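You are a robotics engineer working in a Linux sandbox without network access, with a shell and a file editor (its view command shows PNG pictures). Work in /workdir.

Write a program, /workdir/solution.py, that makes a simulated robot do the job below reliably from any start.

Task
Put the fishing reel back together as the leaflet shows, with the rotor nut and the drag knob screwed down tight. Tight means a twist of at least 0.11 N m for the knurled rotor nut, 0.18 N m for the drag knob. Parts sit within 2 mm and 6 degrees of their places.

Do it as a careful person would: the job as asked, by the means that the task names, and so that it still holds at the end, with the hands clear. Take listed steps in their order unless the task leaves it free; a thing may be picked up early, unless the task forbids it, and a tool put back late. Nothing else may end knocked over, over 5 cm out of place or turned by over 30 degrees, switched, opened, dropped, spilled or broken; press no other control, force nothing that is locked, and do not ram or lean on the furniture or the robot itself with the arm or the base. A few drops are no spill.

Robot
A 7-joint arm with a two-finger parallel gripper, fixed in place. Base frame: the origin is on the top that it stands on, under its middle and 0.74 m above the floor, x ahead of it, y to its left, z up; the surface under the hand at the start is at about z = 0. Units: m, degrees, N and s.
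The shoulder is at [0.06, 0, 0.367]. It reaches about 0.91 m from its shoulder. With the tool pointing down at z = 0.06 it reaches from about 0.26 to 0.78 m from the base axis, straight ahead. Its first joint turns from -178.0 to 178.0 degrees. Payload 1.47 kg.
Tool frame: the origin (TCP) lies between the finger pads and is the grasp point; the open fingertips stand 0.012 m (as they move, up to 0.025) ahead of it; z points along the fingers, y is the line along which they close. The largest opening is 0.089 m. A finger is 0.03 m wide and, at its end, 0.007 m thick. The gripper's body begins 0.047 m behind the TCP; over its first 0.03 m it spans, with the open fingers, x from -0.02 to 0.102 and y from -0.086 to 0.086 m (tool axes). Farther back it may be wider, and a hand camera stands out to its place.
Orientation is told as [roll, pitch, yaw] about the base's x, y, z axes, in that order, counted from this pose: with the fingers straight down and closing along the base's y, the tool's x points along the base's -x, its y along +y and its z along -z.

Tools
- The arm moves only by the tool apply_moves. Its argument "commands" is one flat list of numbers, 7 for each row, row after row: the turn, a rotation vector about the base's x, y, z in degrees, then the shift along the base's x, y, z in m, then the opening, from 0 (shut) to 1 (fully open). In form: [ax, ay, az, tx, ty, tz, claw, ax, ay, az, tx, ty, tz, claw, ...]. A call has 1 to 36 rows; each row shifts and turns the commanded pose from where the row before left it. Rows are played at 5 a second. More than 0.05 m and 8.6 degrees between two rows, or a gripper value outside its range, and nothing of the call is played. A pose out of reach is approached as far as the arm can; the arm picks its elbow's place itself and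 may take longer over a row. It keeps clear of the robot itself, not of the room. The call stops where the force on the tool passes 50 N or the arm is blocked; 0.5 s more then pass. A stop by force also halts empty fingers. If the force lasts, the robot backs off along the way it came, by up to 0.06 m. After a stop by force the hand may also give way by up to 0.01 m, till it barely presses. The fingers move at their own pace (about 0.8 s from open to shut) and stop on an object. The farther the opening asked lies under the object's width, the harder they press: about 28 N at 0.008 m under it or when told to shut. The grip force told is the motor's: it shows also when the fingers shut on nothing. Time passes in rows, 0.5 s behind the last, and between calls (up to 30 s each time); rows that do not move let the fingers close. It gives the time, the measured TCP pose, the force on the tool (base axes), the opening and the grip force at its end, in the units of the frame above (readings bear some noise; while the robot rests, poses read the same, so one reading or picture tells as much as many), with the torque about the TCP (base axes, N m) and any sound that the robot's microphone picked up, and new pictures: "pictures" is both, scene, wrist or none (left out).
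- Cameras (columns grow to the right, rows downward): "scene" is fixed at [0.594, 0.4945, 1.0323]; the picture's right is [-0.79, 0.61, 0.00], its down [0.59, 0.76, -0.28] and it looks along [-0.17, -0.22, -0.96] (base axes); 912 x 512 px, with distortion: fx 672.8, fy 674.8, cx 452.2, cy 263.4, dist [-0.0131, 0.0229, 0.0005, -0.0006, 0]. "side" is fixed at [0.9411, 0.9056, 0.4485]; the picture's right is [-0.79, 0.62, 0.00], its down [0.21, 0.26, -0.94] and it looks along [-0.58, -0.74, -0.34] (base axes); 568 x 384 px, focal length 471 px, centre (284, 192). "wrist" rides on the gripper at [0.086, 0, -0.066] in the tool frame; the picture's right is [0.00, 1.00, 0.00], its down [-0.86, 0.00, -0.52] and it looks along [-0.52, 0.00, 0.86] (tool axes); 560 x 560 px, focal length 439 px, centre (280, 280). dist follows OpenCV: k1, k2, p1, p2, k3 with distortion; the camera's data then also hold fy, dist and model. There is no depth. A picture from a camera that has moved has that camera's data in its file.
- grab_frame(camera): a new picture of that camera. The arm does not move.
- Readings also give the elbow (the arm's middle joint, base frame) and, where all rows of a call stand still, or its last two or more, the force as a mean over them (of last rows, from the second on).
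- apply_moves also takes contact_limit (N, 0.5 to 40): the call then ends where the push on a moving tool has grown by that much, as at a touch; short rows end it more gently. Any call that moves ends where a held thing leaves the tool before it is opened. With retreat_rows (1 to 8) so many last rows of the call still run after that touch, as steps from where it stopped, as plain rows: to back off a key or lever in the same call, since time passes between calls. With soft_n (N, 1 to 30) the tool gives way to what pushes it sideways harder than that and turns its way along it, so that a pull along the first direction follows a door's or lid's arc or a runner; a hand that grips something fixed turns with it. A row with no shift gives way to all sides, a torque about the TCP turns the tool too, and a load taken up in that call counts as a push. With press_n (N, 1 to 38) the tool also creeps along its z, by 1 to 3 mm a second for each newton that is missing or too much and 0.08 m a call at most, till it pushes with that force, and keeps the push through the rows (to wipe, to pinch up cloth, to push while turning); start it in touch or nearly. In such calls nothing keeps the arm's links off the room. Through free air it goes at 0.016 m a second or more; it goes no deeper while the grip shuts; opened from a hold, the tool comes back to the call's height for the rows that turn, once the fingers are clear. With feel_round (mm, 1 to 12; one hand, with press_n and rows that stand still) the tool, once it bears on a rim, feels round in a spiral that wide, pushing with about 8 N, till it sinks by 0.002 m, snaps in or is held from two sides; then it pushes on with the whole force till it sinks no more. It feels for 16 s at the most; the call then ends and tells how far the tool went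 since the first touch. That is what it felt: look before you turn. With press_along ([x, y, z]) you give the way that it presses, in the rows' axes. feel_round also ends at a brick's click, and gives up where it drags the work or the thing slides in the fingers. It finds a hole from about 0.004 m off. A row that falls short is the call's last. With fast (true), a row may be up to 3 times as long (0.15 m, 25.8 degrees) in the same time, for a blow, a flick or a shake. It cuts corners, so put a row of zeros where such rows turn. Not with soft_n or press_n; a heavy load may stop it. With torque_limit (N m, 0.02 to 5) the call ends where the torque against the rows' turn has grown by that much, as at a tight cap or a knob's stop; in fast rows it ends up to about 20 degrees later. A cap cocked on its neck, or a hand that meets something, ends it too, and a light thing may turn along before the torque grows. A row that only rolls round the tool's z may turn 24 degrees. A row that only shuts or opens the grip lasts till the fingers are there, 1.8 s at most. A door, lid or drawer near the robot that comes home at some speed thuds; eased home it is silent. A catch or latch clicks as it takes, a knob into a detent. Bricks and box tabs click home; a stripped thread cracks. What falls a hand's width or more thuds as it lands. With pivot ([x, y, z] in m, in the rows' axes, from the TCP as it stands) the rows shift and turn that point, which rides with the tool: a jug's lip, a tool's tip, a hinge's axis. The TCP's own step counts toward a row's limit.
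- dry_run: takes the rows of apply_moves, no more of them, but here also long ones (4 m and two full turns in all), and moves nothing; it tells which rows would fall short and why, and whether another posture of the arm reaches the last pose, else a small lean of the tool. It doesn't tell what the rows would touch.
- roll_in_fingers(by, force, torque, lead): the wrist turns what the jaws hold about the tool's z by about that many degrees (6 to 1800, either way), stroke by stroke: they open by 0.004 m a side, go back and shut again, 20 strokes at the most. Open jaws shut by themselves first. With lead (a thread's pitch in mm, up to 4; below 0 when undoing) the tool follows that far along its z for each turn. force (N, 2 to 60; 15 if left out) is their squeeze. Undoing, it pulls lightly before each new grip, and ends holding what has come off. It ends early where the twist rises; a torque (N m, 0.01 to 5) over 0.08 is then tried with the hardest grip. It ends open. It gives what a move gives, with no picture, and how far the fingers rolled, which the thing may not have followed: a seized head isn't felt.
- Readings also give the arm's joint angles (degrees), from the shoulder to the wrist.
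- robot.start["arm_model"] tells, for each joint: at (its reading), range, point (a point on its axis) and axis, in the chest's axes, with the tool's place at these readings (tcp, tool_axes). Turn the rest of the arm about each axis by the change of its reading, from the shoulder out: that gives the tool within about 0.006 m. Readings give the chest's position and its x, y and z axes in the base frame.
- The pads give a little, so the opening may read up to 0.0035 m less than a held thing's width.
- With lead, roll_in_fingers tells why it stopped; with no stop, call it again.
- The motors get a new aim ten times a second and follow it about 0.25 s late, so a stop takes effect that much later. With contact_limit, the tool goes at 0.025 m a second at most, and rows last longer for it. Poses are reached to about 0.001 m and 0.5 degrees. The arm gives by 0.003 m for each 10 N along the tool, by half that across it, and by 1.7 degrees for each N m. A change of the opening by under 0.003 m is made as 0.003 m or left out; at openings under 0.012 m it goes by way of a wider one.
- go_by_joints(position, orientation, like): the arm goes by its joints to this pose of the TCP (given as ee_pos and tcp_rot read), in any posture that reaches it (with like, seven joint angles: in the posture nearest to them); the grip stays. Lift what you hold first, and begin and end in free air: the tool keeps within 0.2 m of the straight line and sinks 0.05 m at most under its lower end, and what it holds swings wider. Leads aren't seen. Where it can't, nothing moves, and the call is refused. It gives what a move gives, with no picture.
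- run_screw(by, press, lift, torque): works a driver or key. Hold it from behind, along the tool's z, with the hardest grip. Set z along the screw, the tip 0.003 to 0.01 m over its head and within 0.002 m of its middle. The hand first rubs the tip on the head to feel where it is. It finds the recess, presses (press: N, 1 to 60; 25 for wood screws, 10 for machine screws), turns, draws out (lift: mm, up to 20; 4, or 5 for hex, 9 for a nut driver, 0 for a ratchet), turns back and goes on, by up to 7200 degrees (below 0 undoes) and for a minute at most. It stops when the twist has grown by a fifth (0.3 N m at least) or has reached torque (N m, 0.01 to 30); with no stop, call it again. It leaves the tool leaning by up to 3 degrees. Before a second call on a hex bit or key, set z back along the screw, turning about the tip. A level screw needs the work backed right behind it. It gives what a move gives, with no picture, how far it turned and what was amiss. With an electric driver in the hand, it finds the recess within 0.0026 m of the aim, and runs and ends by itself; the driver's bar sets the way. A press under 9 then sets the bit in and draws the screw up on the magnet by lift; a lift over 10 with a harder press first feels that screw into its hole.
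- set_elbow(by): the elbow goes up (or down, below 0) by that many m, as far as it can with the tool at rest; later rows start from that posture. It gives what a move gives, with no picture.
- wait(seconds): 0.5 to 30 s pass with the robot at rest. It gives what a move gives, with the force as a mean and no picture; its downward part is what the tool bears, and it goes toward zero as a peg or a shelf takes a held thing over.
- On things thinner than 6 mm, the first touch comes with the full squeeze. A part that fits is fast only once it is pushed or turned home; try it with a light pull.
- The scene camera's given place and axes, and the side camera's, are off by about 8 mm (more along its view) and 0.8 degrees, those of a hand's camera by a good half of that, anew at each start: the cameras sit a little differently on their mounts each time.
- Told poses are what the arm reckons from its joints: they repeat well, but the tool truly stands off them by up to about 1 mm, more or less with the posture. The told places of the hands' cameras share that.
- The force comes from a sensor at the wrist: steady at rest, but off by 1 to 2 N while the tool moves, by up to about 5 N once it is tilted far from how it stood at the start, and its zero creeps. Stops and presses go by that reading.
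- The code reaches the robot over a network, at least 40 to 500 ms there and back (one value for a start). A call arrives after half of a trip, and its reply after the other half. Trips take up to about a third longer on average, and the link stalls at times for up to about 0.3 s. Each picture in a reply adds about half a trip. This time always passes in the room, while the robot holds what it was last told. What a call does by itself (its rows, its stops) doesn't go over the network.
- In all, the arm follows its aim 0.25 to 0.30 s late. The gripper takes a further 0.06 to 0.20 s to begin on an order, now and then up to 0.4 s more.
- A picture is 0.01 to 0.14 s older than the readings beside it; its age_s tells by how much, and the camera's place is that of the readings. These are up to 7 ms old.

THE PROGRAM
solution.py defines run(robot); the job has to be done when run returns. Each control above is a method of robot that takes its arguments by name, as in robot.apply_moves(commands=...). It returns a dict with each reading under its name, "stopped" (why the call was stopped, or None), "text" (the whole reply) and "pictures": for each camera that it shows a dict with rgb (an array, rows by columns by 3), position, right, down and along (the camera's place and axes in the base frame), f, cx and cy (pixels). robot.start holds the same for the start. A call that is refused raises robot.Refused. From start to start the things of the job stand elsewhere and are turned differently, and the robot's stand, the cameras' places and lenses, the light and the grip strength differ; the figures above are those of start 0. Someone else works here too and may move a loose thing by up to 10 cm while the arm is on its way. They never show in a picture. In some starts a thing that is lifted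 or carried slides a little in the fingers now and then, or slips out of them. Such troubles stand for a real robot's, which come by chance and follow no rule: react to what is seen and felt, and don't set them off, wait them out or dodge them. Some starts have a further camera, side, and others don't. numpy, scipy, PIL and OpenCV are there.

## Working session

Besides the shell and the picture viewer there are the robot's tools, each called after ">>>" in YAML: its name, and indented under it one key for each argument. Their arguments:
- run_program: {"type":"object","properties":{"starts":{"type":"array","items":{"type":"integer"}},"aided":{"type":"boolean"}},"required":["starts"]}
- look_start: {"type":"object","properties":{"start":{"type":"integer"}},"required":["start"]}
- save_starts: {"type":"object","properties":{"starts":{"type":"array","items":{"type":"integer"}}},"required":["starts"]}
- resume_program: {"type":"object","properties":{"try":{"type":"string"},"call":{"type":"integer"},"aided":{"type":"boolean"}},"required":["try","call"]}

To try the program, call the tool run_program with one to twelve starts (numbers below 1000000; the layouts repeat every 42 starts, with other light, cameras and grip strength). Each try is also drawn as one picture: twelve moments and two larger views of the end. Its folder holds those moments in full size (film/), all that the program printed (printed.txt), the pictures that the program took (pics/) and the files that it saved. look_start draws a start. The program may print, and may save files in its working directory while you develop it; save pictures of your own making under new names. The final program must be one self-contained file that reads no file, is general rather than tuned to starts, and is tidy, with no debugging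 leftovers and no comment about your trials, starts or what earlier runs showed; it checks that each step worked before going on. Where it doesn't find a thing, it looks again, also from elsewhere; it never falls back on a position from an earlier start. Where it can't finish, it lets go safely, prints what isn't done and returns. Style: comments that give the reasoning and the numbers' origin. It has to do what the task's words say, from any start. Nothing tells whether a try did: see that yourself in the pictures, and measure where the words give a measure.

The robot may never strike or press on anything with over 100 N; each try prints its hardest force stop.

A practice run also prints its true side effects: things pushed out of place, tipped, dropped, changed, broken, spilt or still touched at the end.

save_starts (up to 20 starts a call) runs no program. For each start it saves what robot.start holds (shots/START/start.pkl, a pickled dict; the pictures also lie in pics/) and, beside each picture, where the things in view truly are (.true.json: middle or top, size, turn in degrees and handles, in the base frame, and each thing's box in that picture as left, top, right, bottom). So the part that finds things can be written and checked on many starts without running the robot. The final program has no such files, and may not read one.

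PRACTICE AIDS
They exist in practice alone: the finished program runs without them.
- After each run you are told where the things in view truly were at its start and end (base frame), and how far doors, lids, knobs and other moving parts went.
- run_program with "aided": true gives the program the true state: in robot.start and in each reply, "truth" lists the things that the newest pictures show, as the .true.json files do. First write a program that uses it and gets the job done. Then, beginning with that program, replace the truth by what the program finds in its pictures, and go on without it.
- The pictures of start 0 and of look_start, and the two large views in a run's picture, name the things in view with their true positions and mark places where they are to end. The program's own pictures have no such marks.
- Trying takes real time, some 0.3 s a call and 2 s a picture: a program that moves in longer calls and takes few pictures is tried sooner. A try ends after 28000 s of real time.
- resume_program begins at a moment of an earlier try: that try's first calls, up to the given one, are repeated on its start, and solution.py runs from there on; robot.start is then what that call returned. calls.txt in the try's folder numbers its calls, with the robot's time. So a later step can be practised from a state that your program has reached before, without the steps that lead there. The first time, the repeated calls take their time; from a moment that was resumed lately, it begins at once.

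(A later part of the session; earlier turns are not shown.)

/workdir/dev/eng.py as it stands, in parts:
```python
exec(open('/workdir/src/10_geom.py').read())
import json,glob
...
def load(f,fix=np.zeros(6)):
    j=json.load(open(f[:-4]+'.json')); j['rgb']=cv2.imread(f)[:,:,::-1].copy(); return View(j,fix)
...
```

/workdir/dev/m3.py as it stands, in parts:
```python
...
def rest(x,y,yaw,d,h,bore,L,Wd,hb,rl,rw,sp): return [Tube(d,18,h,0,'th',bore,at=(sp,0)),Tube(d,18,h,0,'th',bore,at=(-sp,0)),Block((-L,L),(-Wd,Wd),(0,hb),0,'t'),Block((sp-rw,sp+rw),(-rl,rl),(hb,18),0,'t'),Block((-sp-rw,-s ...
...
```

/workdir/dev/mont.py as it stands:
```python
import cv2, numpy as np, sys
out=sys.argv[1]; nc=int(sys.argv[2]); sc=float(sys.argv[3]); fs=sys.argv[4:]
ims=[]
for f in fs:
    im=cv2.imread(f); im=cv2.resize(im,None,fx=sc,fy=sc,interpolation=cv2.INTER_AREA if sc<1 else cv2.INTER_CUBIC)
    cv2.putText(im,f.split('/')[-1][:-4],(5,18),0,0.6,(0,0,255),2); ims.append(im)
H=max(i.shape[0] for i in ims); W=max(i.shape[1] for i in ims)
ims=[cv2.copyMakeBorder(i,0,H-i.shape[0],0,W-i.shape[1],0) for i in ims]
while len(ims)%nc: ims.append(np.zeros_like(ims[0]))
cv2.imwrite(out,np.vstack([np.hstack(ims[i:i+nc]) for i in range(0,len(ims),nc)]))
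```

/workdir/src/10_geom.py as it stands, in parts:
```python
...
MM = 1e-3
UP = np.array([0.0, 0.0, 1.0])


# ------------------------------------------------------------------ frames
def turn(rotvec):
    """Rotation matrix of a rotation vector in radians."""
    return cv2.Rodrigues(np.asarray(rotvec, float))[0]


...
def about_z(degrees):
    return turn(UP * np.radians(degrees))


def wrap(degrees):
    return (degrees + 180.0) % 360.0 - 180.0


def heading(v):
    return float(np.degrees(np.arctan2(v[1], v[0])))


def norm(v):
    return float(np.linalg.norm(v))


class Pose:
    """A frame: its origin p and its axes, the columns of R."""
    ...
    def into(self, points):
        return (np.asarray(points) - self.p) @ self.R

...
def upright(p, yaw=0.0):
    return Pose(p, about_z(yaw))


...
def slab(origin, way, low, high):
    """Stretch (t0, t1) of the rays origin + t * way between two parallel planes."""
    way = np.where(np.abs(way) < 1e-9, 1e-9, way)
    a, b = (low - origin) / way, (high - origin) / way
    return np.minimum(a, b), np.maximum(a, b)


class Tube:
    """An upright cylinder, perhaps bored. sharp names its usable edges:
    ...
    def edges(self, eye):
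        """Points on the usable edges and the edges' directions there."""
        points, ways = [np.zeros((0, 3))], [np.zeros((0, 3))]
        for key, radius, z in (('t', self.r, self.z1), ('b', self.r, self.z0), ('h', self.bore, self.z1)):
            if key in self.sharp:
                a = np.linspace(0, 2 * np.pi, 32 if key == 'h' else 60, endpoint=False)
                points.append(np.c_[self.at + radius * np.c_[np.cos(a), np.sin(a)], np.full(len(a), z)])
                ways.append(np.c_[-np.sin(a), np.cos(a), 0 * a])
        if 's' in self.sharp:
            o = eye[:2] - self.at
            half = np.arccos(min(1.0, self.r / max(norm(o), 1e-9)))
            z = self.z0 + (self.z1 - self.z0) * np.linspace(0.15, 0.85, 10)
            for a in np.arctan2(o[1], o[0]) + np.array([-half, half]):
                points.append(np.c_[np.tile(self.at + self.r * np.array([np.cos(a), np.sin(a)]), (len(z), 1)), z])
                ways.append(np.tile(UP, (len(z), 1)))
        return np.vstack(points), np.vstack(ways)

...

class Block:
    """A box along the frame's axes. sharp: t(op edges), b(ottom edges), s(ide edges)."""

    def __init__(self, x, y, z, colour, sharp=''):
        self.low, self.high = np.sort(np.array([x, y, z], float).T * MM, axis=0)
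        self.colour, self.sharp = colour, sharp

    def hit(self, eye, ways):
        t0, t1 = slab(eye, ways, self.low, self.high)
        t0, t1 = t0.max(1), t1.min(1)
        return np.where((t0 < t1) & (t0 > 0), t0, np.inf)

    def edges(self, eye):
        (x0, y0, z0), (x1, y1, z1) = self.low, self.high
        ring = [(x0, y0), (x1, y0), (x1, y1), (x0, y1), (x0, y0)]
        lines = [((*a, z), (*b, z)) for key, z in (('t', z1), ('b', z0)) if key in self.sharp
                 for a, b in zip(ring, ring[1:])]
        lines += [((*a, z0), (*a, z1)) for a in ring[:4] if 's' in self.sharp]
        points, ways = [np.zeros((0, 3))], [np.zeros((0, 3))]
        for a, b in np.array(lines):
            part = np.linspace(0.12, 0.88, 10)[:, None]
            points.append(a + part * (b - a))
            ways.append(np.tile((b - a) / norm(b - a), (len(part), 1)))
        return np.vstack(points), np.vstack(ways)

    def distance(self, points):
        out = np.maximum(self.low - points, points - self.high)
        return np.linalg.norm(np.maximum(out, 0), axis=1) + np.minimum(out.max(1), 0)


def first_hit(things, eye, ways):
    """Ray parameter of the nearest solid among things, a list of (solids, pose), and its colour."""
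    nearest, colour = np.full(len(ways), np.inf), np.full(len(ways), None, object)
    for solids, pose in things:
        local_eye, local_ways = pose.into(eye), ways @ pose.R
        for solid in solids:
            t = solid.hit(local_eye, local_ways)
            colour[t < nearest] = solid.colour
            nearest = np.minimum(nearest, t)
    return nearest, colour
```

View /workdir/dev/sheet0.png

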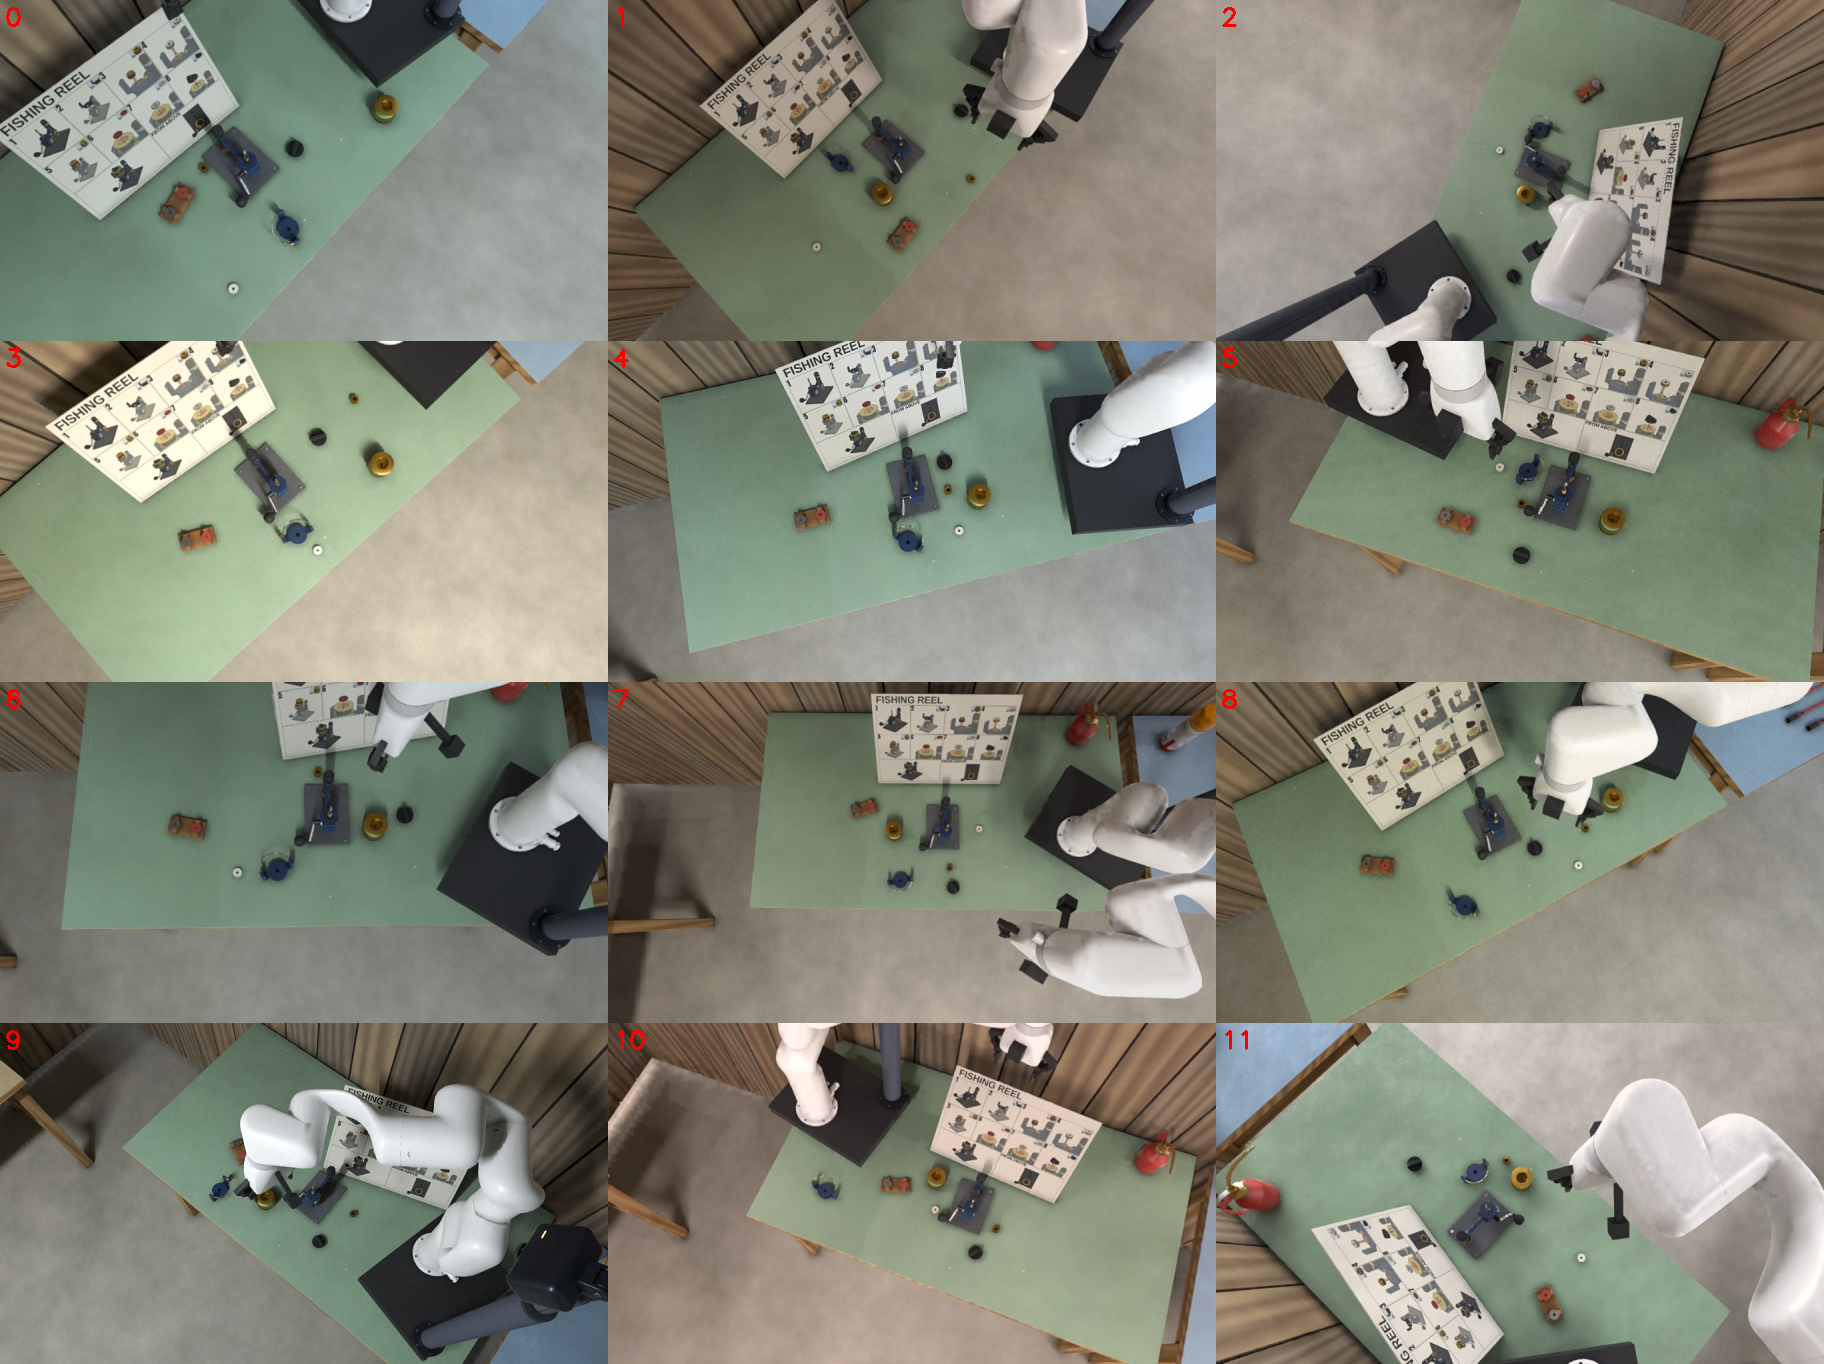

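```bash
cd /workdir; ls runs/006_start0/pics/*wrist.png | wc -l; python3 dev/mont.py dev/m.png 3 1.0 $(ls runs/006_start0/pics/*wrist.png | tail -n 6); cat dev/m1.py | head -40
```

```text
19
import sys; sys.path.insert(0,'dev')
from cal import *
np.set_printoptions(precision=4,suppress=True)
fs=sorted(glob.glob('runs/006_start0/pics/*wrist.png')); js=[load(f) for f in fs]
c=np.r_[np.array([1.79,3.69,2.08])/1000,np.radians([-0.315,0.222,0.283])]
V=dict(zip('ABCDEFGHIJK',js[8:]))
P={'tip':dict(A=(318,230),B=(314,206),C=(289,205),D=(270,217),E=(311,217)),
'sleeve':dict(A=(313,281),B=(312,290),C=(288,283),D=(272,271),E=(310,302)),
'disc':dict(A=(311,308),B=(311,335),C=(288,323),D=(273,297),E=(309,345)),
'cap':dict(A=(284,140),B=(282,219),C=(135,247),D=(77,286),E=(425,241)),
's1':dict(A=(224,249),B=(222,363),C=(96,456),D=(123,447)),
's2':dict(A=(334,234),E=(480,436)),
's3':dict(A=(379,398),B=(404,494),C=(357,412),F=(403,89)),
's4':dict(B=(233,520),D=(336,413),E=(214,455),F=(248,106)),
'c1':dict(A=(209,241),B=(208,357),C=(69,466),D=(107,466)),
'c3':dict(A=(399,410),B=(431,513),C=(376,407),F=(426,102)),
'crank':dict(A=(203,434),B=(176,512),D=(365,440),E=(175,408),F=(200,80)),
'hub':dict(A=(248,345),B=(243,399),C=(267,424),D=(285,377)),
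'rotor hole':dict(F=(306,301),D=(522,369)),
'rotor far arm':dict(F=(321,178),G=(318,198)),
'rotor near arm':dict(F=(296,362),G=(297,305)),
'roller':dict(F=(258,363),G=(257,314)),
'bail':dict(F=(200,270),G=(203,252)),
'spool':dict(I=(287,270),J=(287,256)),
'knob end':dict(A=(507,368),D=(316,220),K=(324,245)),
}
for n,o in P.items():
    jj=[V[k] for k in o]; uv=[559-np.array(v,float) for v in o.values()]
    X=tri(jj,c,uv); print(n,X,np.array([np.linalg.norm(proj(j,c,X)[0]-u) for j,u in zip(jj,uv)]).round(1))
calib(js,2)
```

View /workdir/dev/m.png

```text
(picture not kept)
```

```bash
cd /workdir; fs=$(ls runs/006_start0/pics/*wrist.png | sed -n '9,13p;4p'); echo $fs; python3 - $fs <<'E'
import sys,cv2,numpy as np
ims=[(255*(cv2.imread(f)[::-1,::-1]/255.)**0.6).astype(np.uint8) for f in sys.argv[1:]]
cv2.imwrite('dev/m.png',np.vstack([np.hstack(ims[:3]),np.hstack(ims[3:])]))
E
```

```text
runs/006_start0/pics/005_wrist.png runs/006_start0/pics/014_wrist.png runs/006_start0/pics/018_wrist.png runs/006_start0/pics/022_wrist.png runs/006_start0/pics/026_wrist.png runs/006_start0/pics/030_wrist.png
```

View /workdir/dev/m.png

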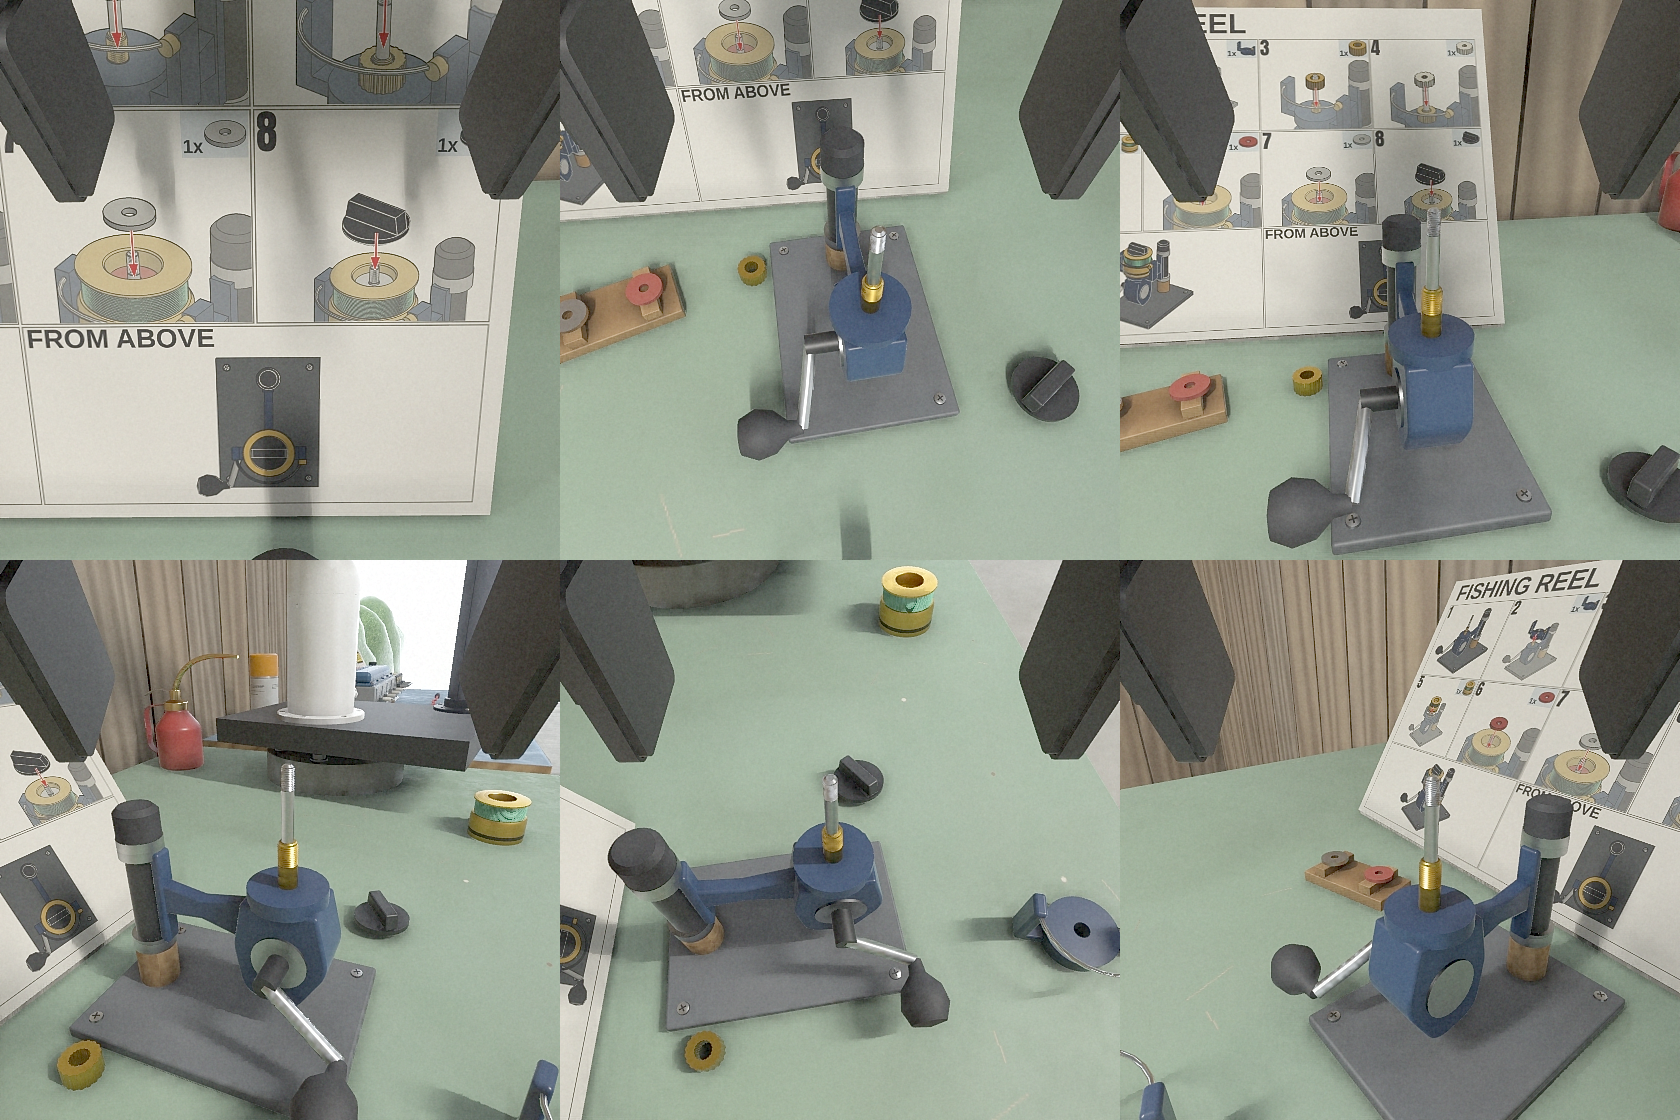

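```bash
cd /workdir; python3 - <<'E'
s=open('src/10_geom.py').read()
i=s.index('class Block:')
s=s[:i]+'''class Block:
    """A box along the axes of frame. sharp: t(op edges), b(ottom edges), s(ide edges)."""

    def __init__(self, x, y, z, colour, sharp='', frame=Pose()):
        self.low, self.high = np.sort(np.array([x, y, z], float).T * MM, axis=0)
        self.colour, self.sharp, self.frame = colour, sharp, frame

    def hit(self, eye, ways):
        t0, t1 = slab(self.frame.into(eye), ways @ self.frame.R, self.low, self.high)
        t0, t1 = t0.max(1), t1.min(1)
        return np.where((t0 < t1) & (t0 > 0), t0, np.inf)

    def edges(self, eye):
        (x0, y0, z0), (x1, y1, z1) = self.low, self.high
        ring = [(x0, y0), (x1, y0), (x1, y1), (x0, y1), (x0, y0)]
        lines = [((*a, z), (*b, z)) for key, z in (('t', z1), ('b', z0)) if key in self.sharp
                 for a, b in zip(ring, ring[1:])]
        lines += [((*a, z0), (*a, z1)) for a in ring[:4] if 's' in self.sharp]
        points, ways = [NOTHING], [NOTHING]
        for a, b in np.array(lines):
            part = np.linspace(0.1, 0.9, int(np.clip(norm(b - a) / (4 * MM), 4, 24)))[:, None]
            points.append(a + part * (b - a))
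            ways.append(np.tile((b - a) / norm(b - a), (len(part), 1)))
        return self.frame.out(np.vstack(points)), np.vstack(ways) @ self.frame.R.T

    def distance(self, points):
        points = self.frame.into(points)
        out = np.maximum(self.low - points, points - self.high)
        return np.linalg.norm(np.maximum(out, 0), axis=1) + np.minimum(out.max(1), 0)


class Rod:
    """A thin stick with round ends from a to b, or a ball. It has no usable edges."""

    def __init__(self, a, b, diameter, colour):
        self.a, self.span = np.array(a, float) * MM, np.subtract(b, a) * MM
        self.r, self.colour = diameter * MM / 2, colour

    def hit(self, eye, ways):
        to_a = self.a - eye
        start, span = to_a - ways * (ways @ to_a)[:, None], self.span - ways * (ways @ self.span)[:, None]
        part = np.clip(-(start * span).sum(1) / ((span * span).sum(1) + 1e-12), 0, 1)[:, None]
        depth = self.r ** 2 - ((start + part * span) ** 2).sum(1)
        t = ((to_a + part * self.span) * ways).sum(1) - np.sqrt(np.maximum(depth, 0))
        return np.where((depth > 0) & (t > 0), t, np.inf)

    def edges(self, eye):
        return NOTHING, NOTHING

    def distance(self, points):
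        part = np.clip((points - self.a) @ self.span / (self.span @ self.span + 1e-12), 0, 1)
        return np.linalg.norm(points - self.a - part[:, None] * self.span, axis=1) - self.r


class Model:
    """A thing's solids, the colour that gives it away, a ball round it (its middle's
    height and its radius, mm) and the turn after which it looks the same (0: round)."""

    def __init__(self, name, colour, middle, radius, period, solids):
        self.name, self.colour, self.period, self.solids = name, colour, period, solids
        self.middle, self.radius = np.array(middle, float) * MM, radius * MM


def first_hit(things, eye, ways):
    """How far each unit ray goes to the nearest of things, a list of (model, pose), and the colour there."""
    nearest, colour = np.full(len(ways), np.inf), np.full(len(ways), '', 'U5')
    for model, pose in things:
        to_middle = pose.out(model.middle) - eye
        if not (np.linalg.norm(np.cross(ways, to_middle), axis=1) < model.radius).any():
            continue
        local_eye, local_ways = pose.into(eye), ways @ pose.R
        for solid in model.solids:
            t = solid.hit(local_eye, local_ways)
            colour[t < nearest] = solid.colour
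            nearest = np.minimum(nearest, t)
    return nearest, colour


def gap(things, centres, radii):
    """Least distance between some balls and things."""
    least = np.inf
    for model, pose in things:
        local = pose.into(centres)
        near = np.linalg.norm(local - model.middle, axis=1) < model.radius + radii + 0.03
        if near.any():
            least = min(least, min((s.distance(local[near]) - radii[near]).min() for s in model.solids))
    return least
'''
s=s.replace("points, ways = [np.zeros((0, 3))], [np.zeros((0, 3))]","points, ways = [NOTHING], [NOTHING]")
s=s.replace("UP = np.array([0.0, 0.0, 1.0])\n","UP = np.array([0.0, 0.0, 1.0])\nNOTHING = np.zeros((0, 3))\n")
s=s.replace('''def wrap(degrees)''','''def about_y(degrees):
    return turn([0.0, np.radians(degrees), 0.0])


def wrap(degrees)''')
open('src/10_geom.py','w').write(s)
E
cat > src/20_things.py <<'E'


# ------------------------------------------------------------------ the things
# Sizes are measured from close pictures. A part's origin is the middle of its
# underside. The reel's is the foot of its shaft, with x pointing away from the
# rod stub; the rotor's x points to its bail, so that, as the leaflet's view
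# from above shows, its place has the reel's own heading.

REEL = Model('reel', 'blue', (-35, -10, 60), 135, 360, [
    Block((-111.3, 40.8), (-54.7, 54.7), (0, 7.6), 'plate', 'tb'),
    Block((-26, 26), (-15, 15), (34, 86), 'blue'),                # gear case
    Block((-76, -24), (-4.5, 4.5), (60, 74), 'blue'),             # leg
    Block((-76, -69), (-6.5, 6.5), (36, 98), 'blue'),             # foot
    Tube(42, 84, 92.2, 'blue', 't'),                              # neck, the rotor's seat
    Tube(9.6, 92.2, 116, 'gold', 's'),                            # threaded sleeve
    Tube(6, 116, 153, '', 's'),                                   # shaft
    Tube(25, 7.6, 30, 'wood', at=(-87.5, 0)),                     # rod stub
    Tube(25, 30, 126, 'black', 's', at=(-87.5, 0)),
    Rod((0, -17, 58), (0, -33, 58), 12, 'black'),                 # crank
    Rod((0, -33, 58), (40, -46, 34), 6, ''),
    Rod((40, -64, 34), (40, -68, 34), 27, 'black')])

BAIL = [(38 * np.cos(a), 37 * np.sin(a), 37) for a in np.radians(np.linspace(-80, 70, 7))]
ROTOR = Model('rotor', 'blue', (0, 0, 21), 49, 360, [
    Tube(48, 0, 12, 'blue', 'tbh', bore=10.5),
    Block((-7.5, 7.5), (33.4, 40.3), (0, 42), 'blue', 'ts'),
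    Block((-7.5, 7.5), (-40.3, -33.4), (0, 42), 'blue', 'ts'),
    Block((-7.5, 7.5), (22, 33.4), (0, 7), 'blue'),
    Block((-7.5, 7.5), (-33.4, -22), (0, 7), 'blue'),
    Rod((10, 37, 37), (12, 37, 37), 8.5, 'gold')]                 # line roller
    + [Rod(a, b, 2.2, '') for a, b in zip(BAIL, BAIL[1:])])

NUT = Model('rotor nut', 'gold', (0, 0, 5.5), 12.5, 0, [Tube(20.7, 0, 11, 'gold', 'tbhs', bore=10.3)])
GEAR = Model('click gear', 'white', (0, 0, 4), 12.5, 0, [Tube(21.4, 0, 8, 'white', 'tbh', bore=6.4)])
SPOOL = Model('spool', 'gold', (0, 0, 22.5), 38, 0, [
    Tube(58, 0, 24, 'gold', 'bs'),
    Tube(52, 24, 42.5, '', bore=29.3),                            # the line, as green as the bench
    Tube(29.3, 24, 33.7, 'gold', 'h', bore=6.8),                  # floor of the recess
    Tube(30, 33.7, 42.5, 'gold', bore=29.2),
    Tube(57, 42.5, 45, 'gold', 'th', bore=29.3)])
FIBRE = Model('fibre washer', 'red', (0, 0, 1.5), 13, 0, [Tube(25, 0, 3, 'red', 'tbh', bore=7)])
STEEL = Model('steel washer', 'steel', (0, 0, 1.5), 13, 0, [Tube(25, 0, 3, 'steel', 'tbh', bore=7)])
KNOB = Model('drag knob', 'black', (0, 0, 11), 24, 180, [
    Tube(24, 0, 6.5, 'black'),
    Tube(42, 6.5, 10.5, 'black', 'tb'),
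    Block((-18, 18), (-5, 5), (10.5, 22), 'black', 'ts')])

# The washers lie on the two ribs of a loose wooden rest.
REST = Model('washer rest', 'wood', (0, 0, 9), 52, 180, [
    Block((-45, 45), (-22, 22), (0, 10), 'wood', 'tbs'),
    Block((20, 32), (-20, 20), (10, 18), 'wood'),
    Block((-32, -20), (-20, 20), (10, 18), 'wood')])
RIBS = [Pose((x * MM, 0, 18 * MM)) for x in (26, -26)]

# The leaflet leans back from its lower edge (the origin) and faces along x.
LEAFLET = Model('leaflet', 'white', (-95, 0, 132), 270, 360, [
    Block((-325, 0), (-210, 210), (-3, 0), 'white', 't', Pose((0, 0, 2 * MM), about_y(54)))])

# The bench, and the block that the arm stands on with the foot under it.
BENCH = Model('bench', 'green', (0, 0, 0), 5000, 0, [Block((-3000, 3000), (-3000, 3000), (-100, 0), 'green')])
STAND = Model('stand', 'black', (0, 0, 50), 260, 0, [
    Block((-150, 150), (-170, 170), (58, 100), 'black'), Tube(220, 0, 58, 'black')])
E
cat > dev/lib.py <<'E'
import glob,json,pickle,sys,os,time
for _f in sorted(glob.glob('/workdir/src/*.py')): exec(compile(open(_f).read(),_f,'exec'))
np.set_printoptions(precision=4,suppress=True,linewidth=170)
def pic(f):
    j=json.load(open(f[:-4]+'.json')); j['rgb']=cv2.imread(f)[:,:,::-1].copy(); return j
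def start(s): return pickle.load(open(f'/workdir/shots/{s}/start.pkl','rb'))
def sheet(ims,nc,f='/workdir/dev/m.png'):
    H=max(i.shape[0] for i in ims); W=max(i.shape[1] for i in ims)
    ims=[cv2.copyMakeBorder(np.ascontiguousarray(i),0,H-i.shape[0],0,W-i.shape[1],0) for i in ims]
    while len(ims)%nc: ims.append(ims[0]*0)
    cv2.imwrite(f,np.vstack([np.hstack(ims[i:i+nc]) for i in range(0,len(ims),nc)]))
NAMES={'reel rotor':ROTOR,'click gear':GEAR,'reel spool':SPOOL,'fiber drag washer':FIBRE,'steel drag washer':STEEL,'knurled rotor nut':NUT,'drag knob':KNOB,'washer rest':REST,'leaflet':LEAFLET}
def true_pose(t):
    m=NAMES[t['name']]; c=np.array(t['centre'],float); c[2]=t['foot_top_z'][0]; y=t['yaw']
    if m is ROTOR: y-=90; c-=about_z(y)[:,0]*0.007
    if m is LEAFLET: y-=90; c+=about_z(y)[:,0]*0.0965
    return m,upright(c,y)
def truth(s):
    t={}
    for ss in (s%42, s%42+42):
      for c in ('scene','wrist','side'):
        try:
            for x in json.load(open(f'/workdir/shots/{ss}/pics/000_{c}.true.json'))['things']:
                m,p=true_pose(x); t.setdefault(m,p)
        except FileNotFoundError as e: pass
    if FIBRE in t and STEEL in t and REST not in t:
        t[REST]=upright((t[FIBRE].p+t[STEEL].p)*[.5,.5,0],t[FIBRE].yaw)
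    return t
E
cat > src/30_vision.py <<'E'


# ------------------------------------------------------------------ pictures

class View:
    """A picture with its camera; mount corrects the camera's told place."""

    def __init__(self, picture, mount=Pose()):
        self.f = np.array([picture['f'], picture.get('fy', picture['f'])], float)
        self.c = np.array([picture['cx'], picture['cy']], float) - 0.5
        rgb = np.ascontiguousarray(picture['rgb'])
        if picture.get('dist') is not None:
            K = np.array([[self.f[0], 0, self.c[0]], [0, self.f[1], self.c[1]], [0, 0, 1]])
            rgb = cv2.undistort(rgb, K, np.array(picture['dist'], float))
        self.rgb = rgb.astype(np.float32)
        self.size = np.array(rgb.shape[1::-1])
        axes = np.array([picture['right'], picture['down'], picture['along']]).T
        self.told = Pose(picture['position'], Rotation.from_matrix(axes).as_matrix())
        self.camera = self.told @ mount
        self.fingers = []
        self._tints = None

    def project(self, points):
        local = self.camera.into(points)
        return local[..., :2] / np.maximum(local[..., 2:], 1e-3) * self.f + self.c

    def rays(self, pixels):
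        ways = np.c_[(np.atleast_2d(pixels) - self.c) / self.f, np.ones(len(np.atleast_2d(pixels)))] @ self.camera.R.T
        return ways / np.linalg.norm(ways, axis=1)[:, None]

    def on_level(self, pixels, z):
        """Where the pixels' rays come down to height z."""
        ways = self.rays(pixels)
        return self.camera.p + ways * ((z - self.camera.p[2]) / np.minimum(ways[:, 2:], -1e-3))

    def inside(self, pixels, border=0):
        return ((pixels >= border) & (pixels <= self.size - 1 - border)).all(-1)

    def tones(self):
        """Lightness, redness and blueness of each pixel, as logarithms against the bench's green,
        which takes out the light and the camera's colour cast."""
        logs = np.log(cv2.GaussianBlur(self.rgb, (0, 0), 0.7) + 10)
        flat = logs[::4, ::4].reshape(-1, 3)
        green = (flat[:, 1] - flat[:, 0] > 0.08) & (flat[:, 1] - flat[:, 2] > 0.0) & (flat[:, 1] > 4)
        if green.sum() > 100:
            logs -= np.median(flat[green], axis=0)
        else:
            logs -= np.log([120, 155, 125], dtype=np.float32)
        return np.dstack([logs.mean(2), logs[..., 0] - logs[..., 1], logs[..., 2] - logs[..., 1]])
E
cat > dev/col0.py <<'E'
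exec(open('/workdir/dev/lib.py').read())
S={}
def gather(v,things,tag,shift=None):
    T=v.tones()
    for m,p in things:
        c=v.project(p.out(m.middle)); r=int(m.radius/norm(p.out(m.middle)-v.camera.p)*v.f[0]*1.2)+3
        if r>400 : continue
        g=np.stack(np.meshgrid(np.arange(-r,r+1),np.arange(-r,r+1)),-1)+c.round()
        t,col=first_hit([(m,p)],v.camera.p,v.rays(g.reshape(-1,2))); t2,_=first_hit([x for x in things if x[0] is not m],v.camera.p,v.rays(g.reshape(-1,2)))
        own=np.isfinite(t)
        if not own.any(): continue
        d=np.zeros(2)
        if shift is not None:
            if m not in shift: continue
            uv=g.reshape(-1,2)[own]; b=shift[m]; d=np.array([b[0]+b[2],b[1]+b[3]])/2-0.5-(uv.min(0)+uv.max(0))/2
        col[t2<t]=''
        for k in set(col)-{''}:
            mask=cv2.erode((col==k).reshape(g.shape[:2]).astype(np.uint8),np.ones((3,3)))>0
            uv=(g[mask]+d).round().astype(int); uv=uv[v.inside(uv)]
            if len(uv)>5: S.setdefault((m.name,k,tag),[]).append(T[uv[:,1],uv[:,0]])
if __name__=='__main__':
  for s in range(60):
    v=View(start(s)['pictures']['scene']); ts=json.load(open(f'shots/{s}/pics/000_scene.true.json'))['things']
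    gather(v,[true_pose(t) for t in ts if t['name']!='leaflet'],'scene',{NAMES[t['name']]:t['box'] for t in ts})
  fix=Pose(np.array([1.79,3.69,2.08])*MM,turn(np.radians([-.315,.222,.283])))
  th=[(m,p) for m,p in truth(0).items()]+[(REEL,upright((0.48735,0.18355,0),99.05))]
  for f in sorted(glob.glob('runs/007_start0/pics/*wrist.png'))[1:22]: gather(View(pic(f),fix),th,'wrist')
  for k in sorted(S):
    med=np.array([np.median(x,0) for x in S[k]]); print(k,len(med),'med',np.median(med,0).round(2),'lo',np.percentile(med,5,0).round(2),'hi',np.percentile(med,95,0).round(2),'in',np.median([x.std(0) for x in S[k]],0).round(2))
E
python3 dev/col0.py
```

```text
Traceback (most recent call last):
  File "/workdir/dev/col0.py", line 24, in <module>
    gather(v,[true_pose(t) for t in ts if t['name']!='leaflet'],'scene',{NAMES[t['name']]:t['box'] for t in ts})
                                                                                          ~^^^^^^^
KeyError: 'box'
```

```bash
cd /workdir; sed -i "s/t\['box'\] for t in ts}/t['box'] for t in ts if 'box' in t}/" dev/col0.py; python3 dev/col0.py
```

```text
Traceback (most recent call last):
  File "/workdir/dev/col0.py", line 24, in <module>
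    gather(v,[true_pose(t) for t in ts if t['name']!='leaflet'],'scene',{NAMES[t['name']]:t['box'] for t in ts if 'box' in t})
              ~~~~~~~~~^^^
  File "<string>", line 14, in true_pose
KeyError: 'oil can'
```

```bash
cd /workdir; python3 - <<'E'
import re
s=open('dev/lib.py').read()
s=s.replace("                m,p=true_pose(x); t.setdefault(m,p)","                if x['name'] in NAMES: m,p=true_pose(x); t.setdefault(m,p)")
open('dev/lib.py','w').write(s)
s=open('dev/col0.py').read()
s=s.replace("['things']\n","['things']; ts=[t for t in ts if t['name'] in NAMES]\n")
open('dev/col0.py','w').write(s)
E
python3 dev/col0.py; cat shots/*/pics/*.true.json | grep -o '"name": "[^"]*"' | sort | uniq -c
```

```text
('click gear', np.str_('white'), 'scene') 59 med [0.42 0.16 0.11] lo [0.3  0.15 0.09] hi [0.53 0.17 0.12] in [0.05 0.01 0.01]
('click gear', np.str_('white'), 'wrist') 4 med [0.08 0.15 0.1 ] lo [-1.27  0.12  0.1 ] hi [0.4  0.16 0.18] in [0.34 0.03 0.03]
('drag knob', np.str_('black'), 'scene') 60 med [-1.16  0.14  0.16] lo [-1.28  0.13  0.14] hi [-1.01  0.16  0.17] in [0.16 0.03 0.04]
('drag knob', np.str_('black'), 'wrist') 10 med [-1.19  0.12  0.15] lo [-1.43  0.11  0.05] hi [-1.09  0.14  0.16] in [0.24 0.04 0.05]
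('fibre washer', np.str_('red'), 'scene') 59 med [-0.42  0.85  0.01] lo [-0.52  0.82 -0.03] hi [-0.33  0.87  0.03] in [0.02 0.03 0.02]
('fibre washer', np.str_('red'), 'wrist') 9 med [-0.45  0.89  0.03] lo [-1.    0.4   0.02] hi [-0.39  0.89  0.09] in [0.16 0.08 0.04]
('leaflet', np.str_('white'), 'wrist') 3 med [-1.29  0.12  0.09] lo [-1.38  0.12  0.08] hi [0.17 0.17 0.11] in [0.46 0.04 0.05]
('reel', np.str_('black'), 'wrist') 10 med [-1.18  0.13  0.12] lo [-1.39  0.11  0.07] hi [-0.88  0.16  0.16] in [0.29 0.04 0.07]
('reel', np.str_('blue'), 'wrist') 8 med [-1.01 -0.01  0.25] lo [-1.28 -0.11  0.12] hi [-0.71  0.12  0.44] in [0.32 0.08 0.14]
('reel', np.str_('gold'), 'wrist') 5 med [-1.07  0.32 -0.7 ] lo [-1.53  0.07 -0.74] hi [-0.63  0.38  0.13] in [0.19 0.06 0.26]
('reel', np.str_('plate'), 'wrist') 11 med [-0.56  0.12  0.18] lo [-1.02  0.11  0.14] hi [-0.49  0.13  0.2 ] in [0.27 0.03 0.04]
('reel', np.str_('wood'), 'wrist') 8 med [-0.94  0.38 -0.2 ] lo [-1.22  0.11 -0.24] hi [-0.85  0.41  0.12] in [0.18 0.04 0.07]
('rotor', np.str_('blue'), 'scene') 60 med [-0.78 -0.08  0.5 ] lo [-0.91 -0.11  0.45] hi [-0.62 -0.03  0.52] in [0.16 0.03 0.07]
('rotor', np.str_('blue'), 'wrist') 9 med [-0.93 -0.05  0.29] lo [-1.28 -0.11  0.13] hi [-0.71  0.07  0.5 ] in [0.43 0.08 0.13]
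('rotor', np.str_('gold'), 'scene') 16 med [-0.36  0.3  -0.34] lo [-0.6   0.21 -0.5 ] hi [-0.03  0.33 -0.2 ] in [0.18 0.03 0.09]
('rotor', np.str_('gold'), 'wrist') 7 med [-0.63  0.22 -0.67] lo [-0.71  0.21 -0.81] hi [-0.38  0.29 -0.47] in [0.31 0.08 0.27]
('rotor nut', np.str_('gold'), 'scene') 58 med [-0.69  0.32 -0.49] lo [-0.89  0.28 -0.61] hi [-0.46  0.37 -0.41] in [0.12 0.04 0.08]
('rotor nut', np.str_('gold'), 'wrist') 11 med [-0.85  0.3  -0.74] lo [-1.3   0.04 -0.86] hi [-0.8   0.4   0.23] in [0.28 0.11 0.21]
('spool', np.str_('gold'), 'scene') 60 med [-0.69  0.41 -0.7 ] lo [-0.81  0.38 -0.76] hi [-0.4   0.44 -0.63] in [0.29 0.1  0.18]
('spool', np.str_('gold'), 'wrist') 5 med [-0.86  0.3  -0.58] lo [-1.3   0.18 -0.74] hi [-0.71  0.4  -0.1 ] in [0.31 0.08 0.29]
('steel washer', np.str_('steel'), 'scene') 60 med [-0.36  0.2   0.1 ] lo [-0.54  0.16  0.04] hi [-0.03  0.25  0.17] in [0.03 0.02 0.02]
('steel washer', np.str_('steel'), 'wrist') 6 med [-0.32  0.19  0.09] lo [-0.96  0.1   0.07] hi [-0.13  0.22  0.14] in [0.17 0.07 0.1 ]
('washer rest', np.str_('wood'), 'scene') 14 med [-0.48  0.44 -0.21] lo [-0.54  0.32 -0.23] hi [-0.19  0.45 -0.04] in [0.17 0.05 0.04]
('washer rest', np.str_('wood'), 'wrist') 10 med [-0.45  0.42 -0.22] lo [-1.2   0.11 -0.23] hi [-0.4   0.45  0.08] in [0.29 0.09 0.07]
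    180 "name": "click gear"
    180 "name": "drag knob"
    180 "name": "fiber drag washer"
    180 "name": "knurled rotor nut"
    111 "name": "leaflet"
      6 "name": "oil can"
    180 "name": "reel rotor"
    180 "name": "reel spool"
    180 "name": "steel drag washer"
     42 "name": "washer rest"
```

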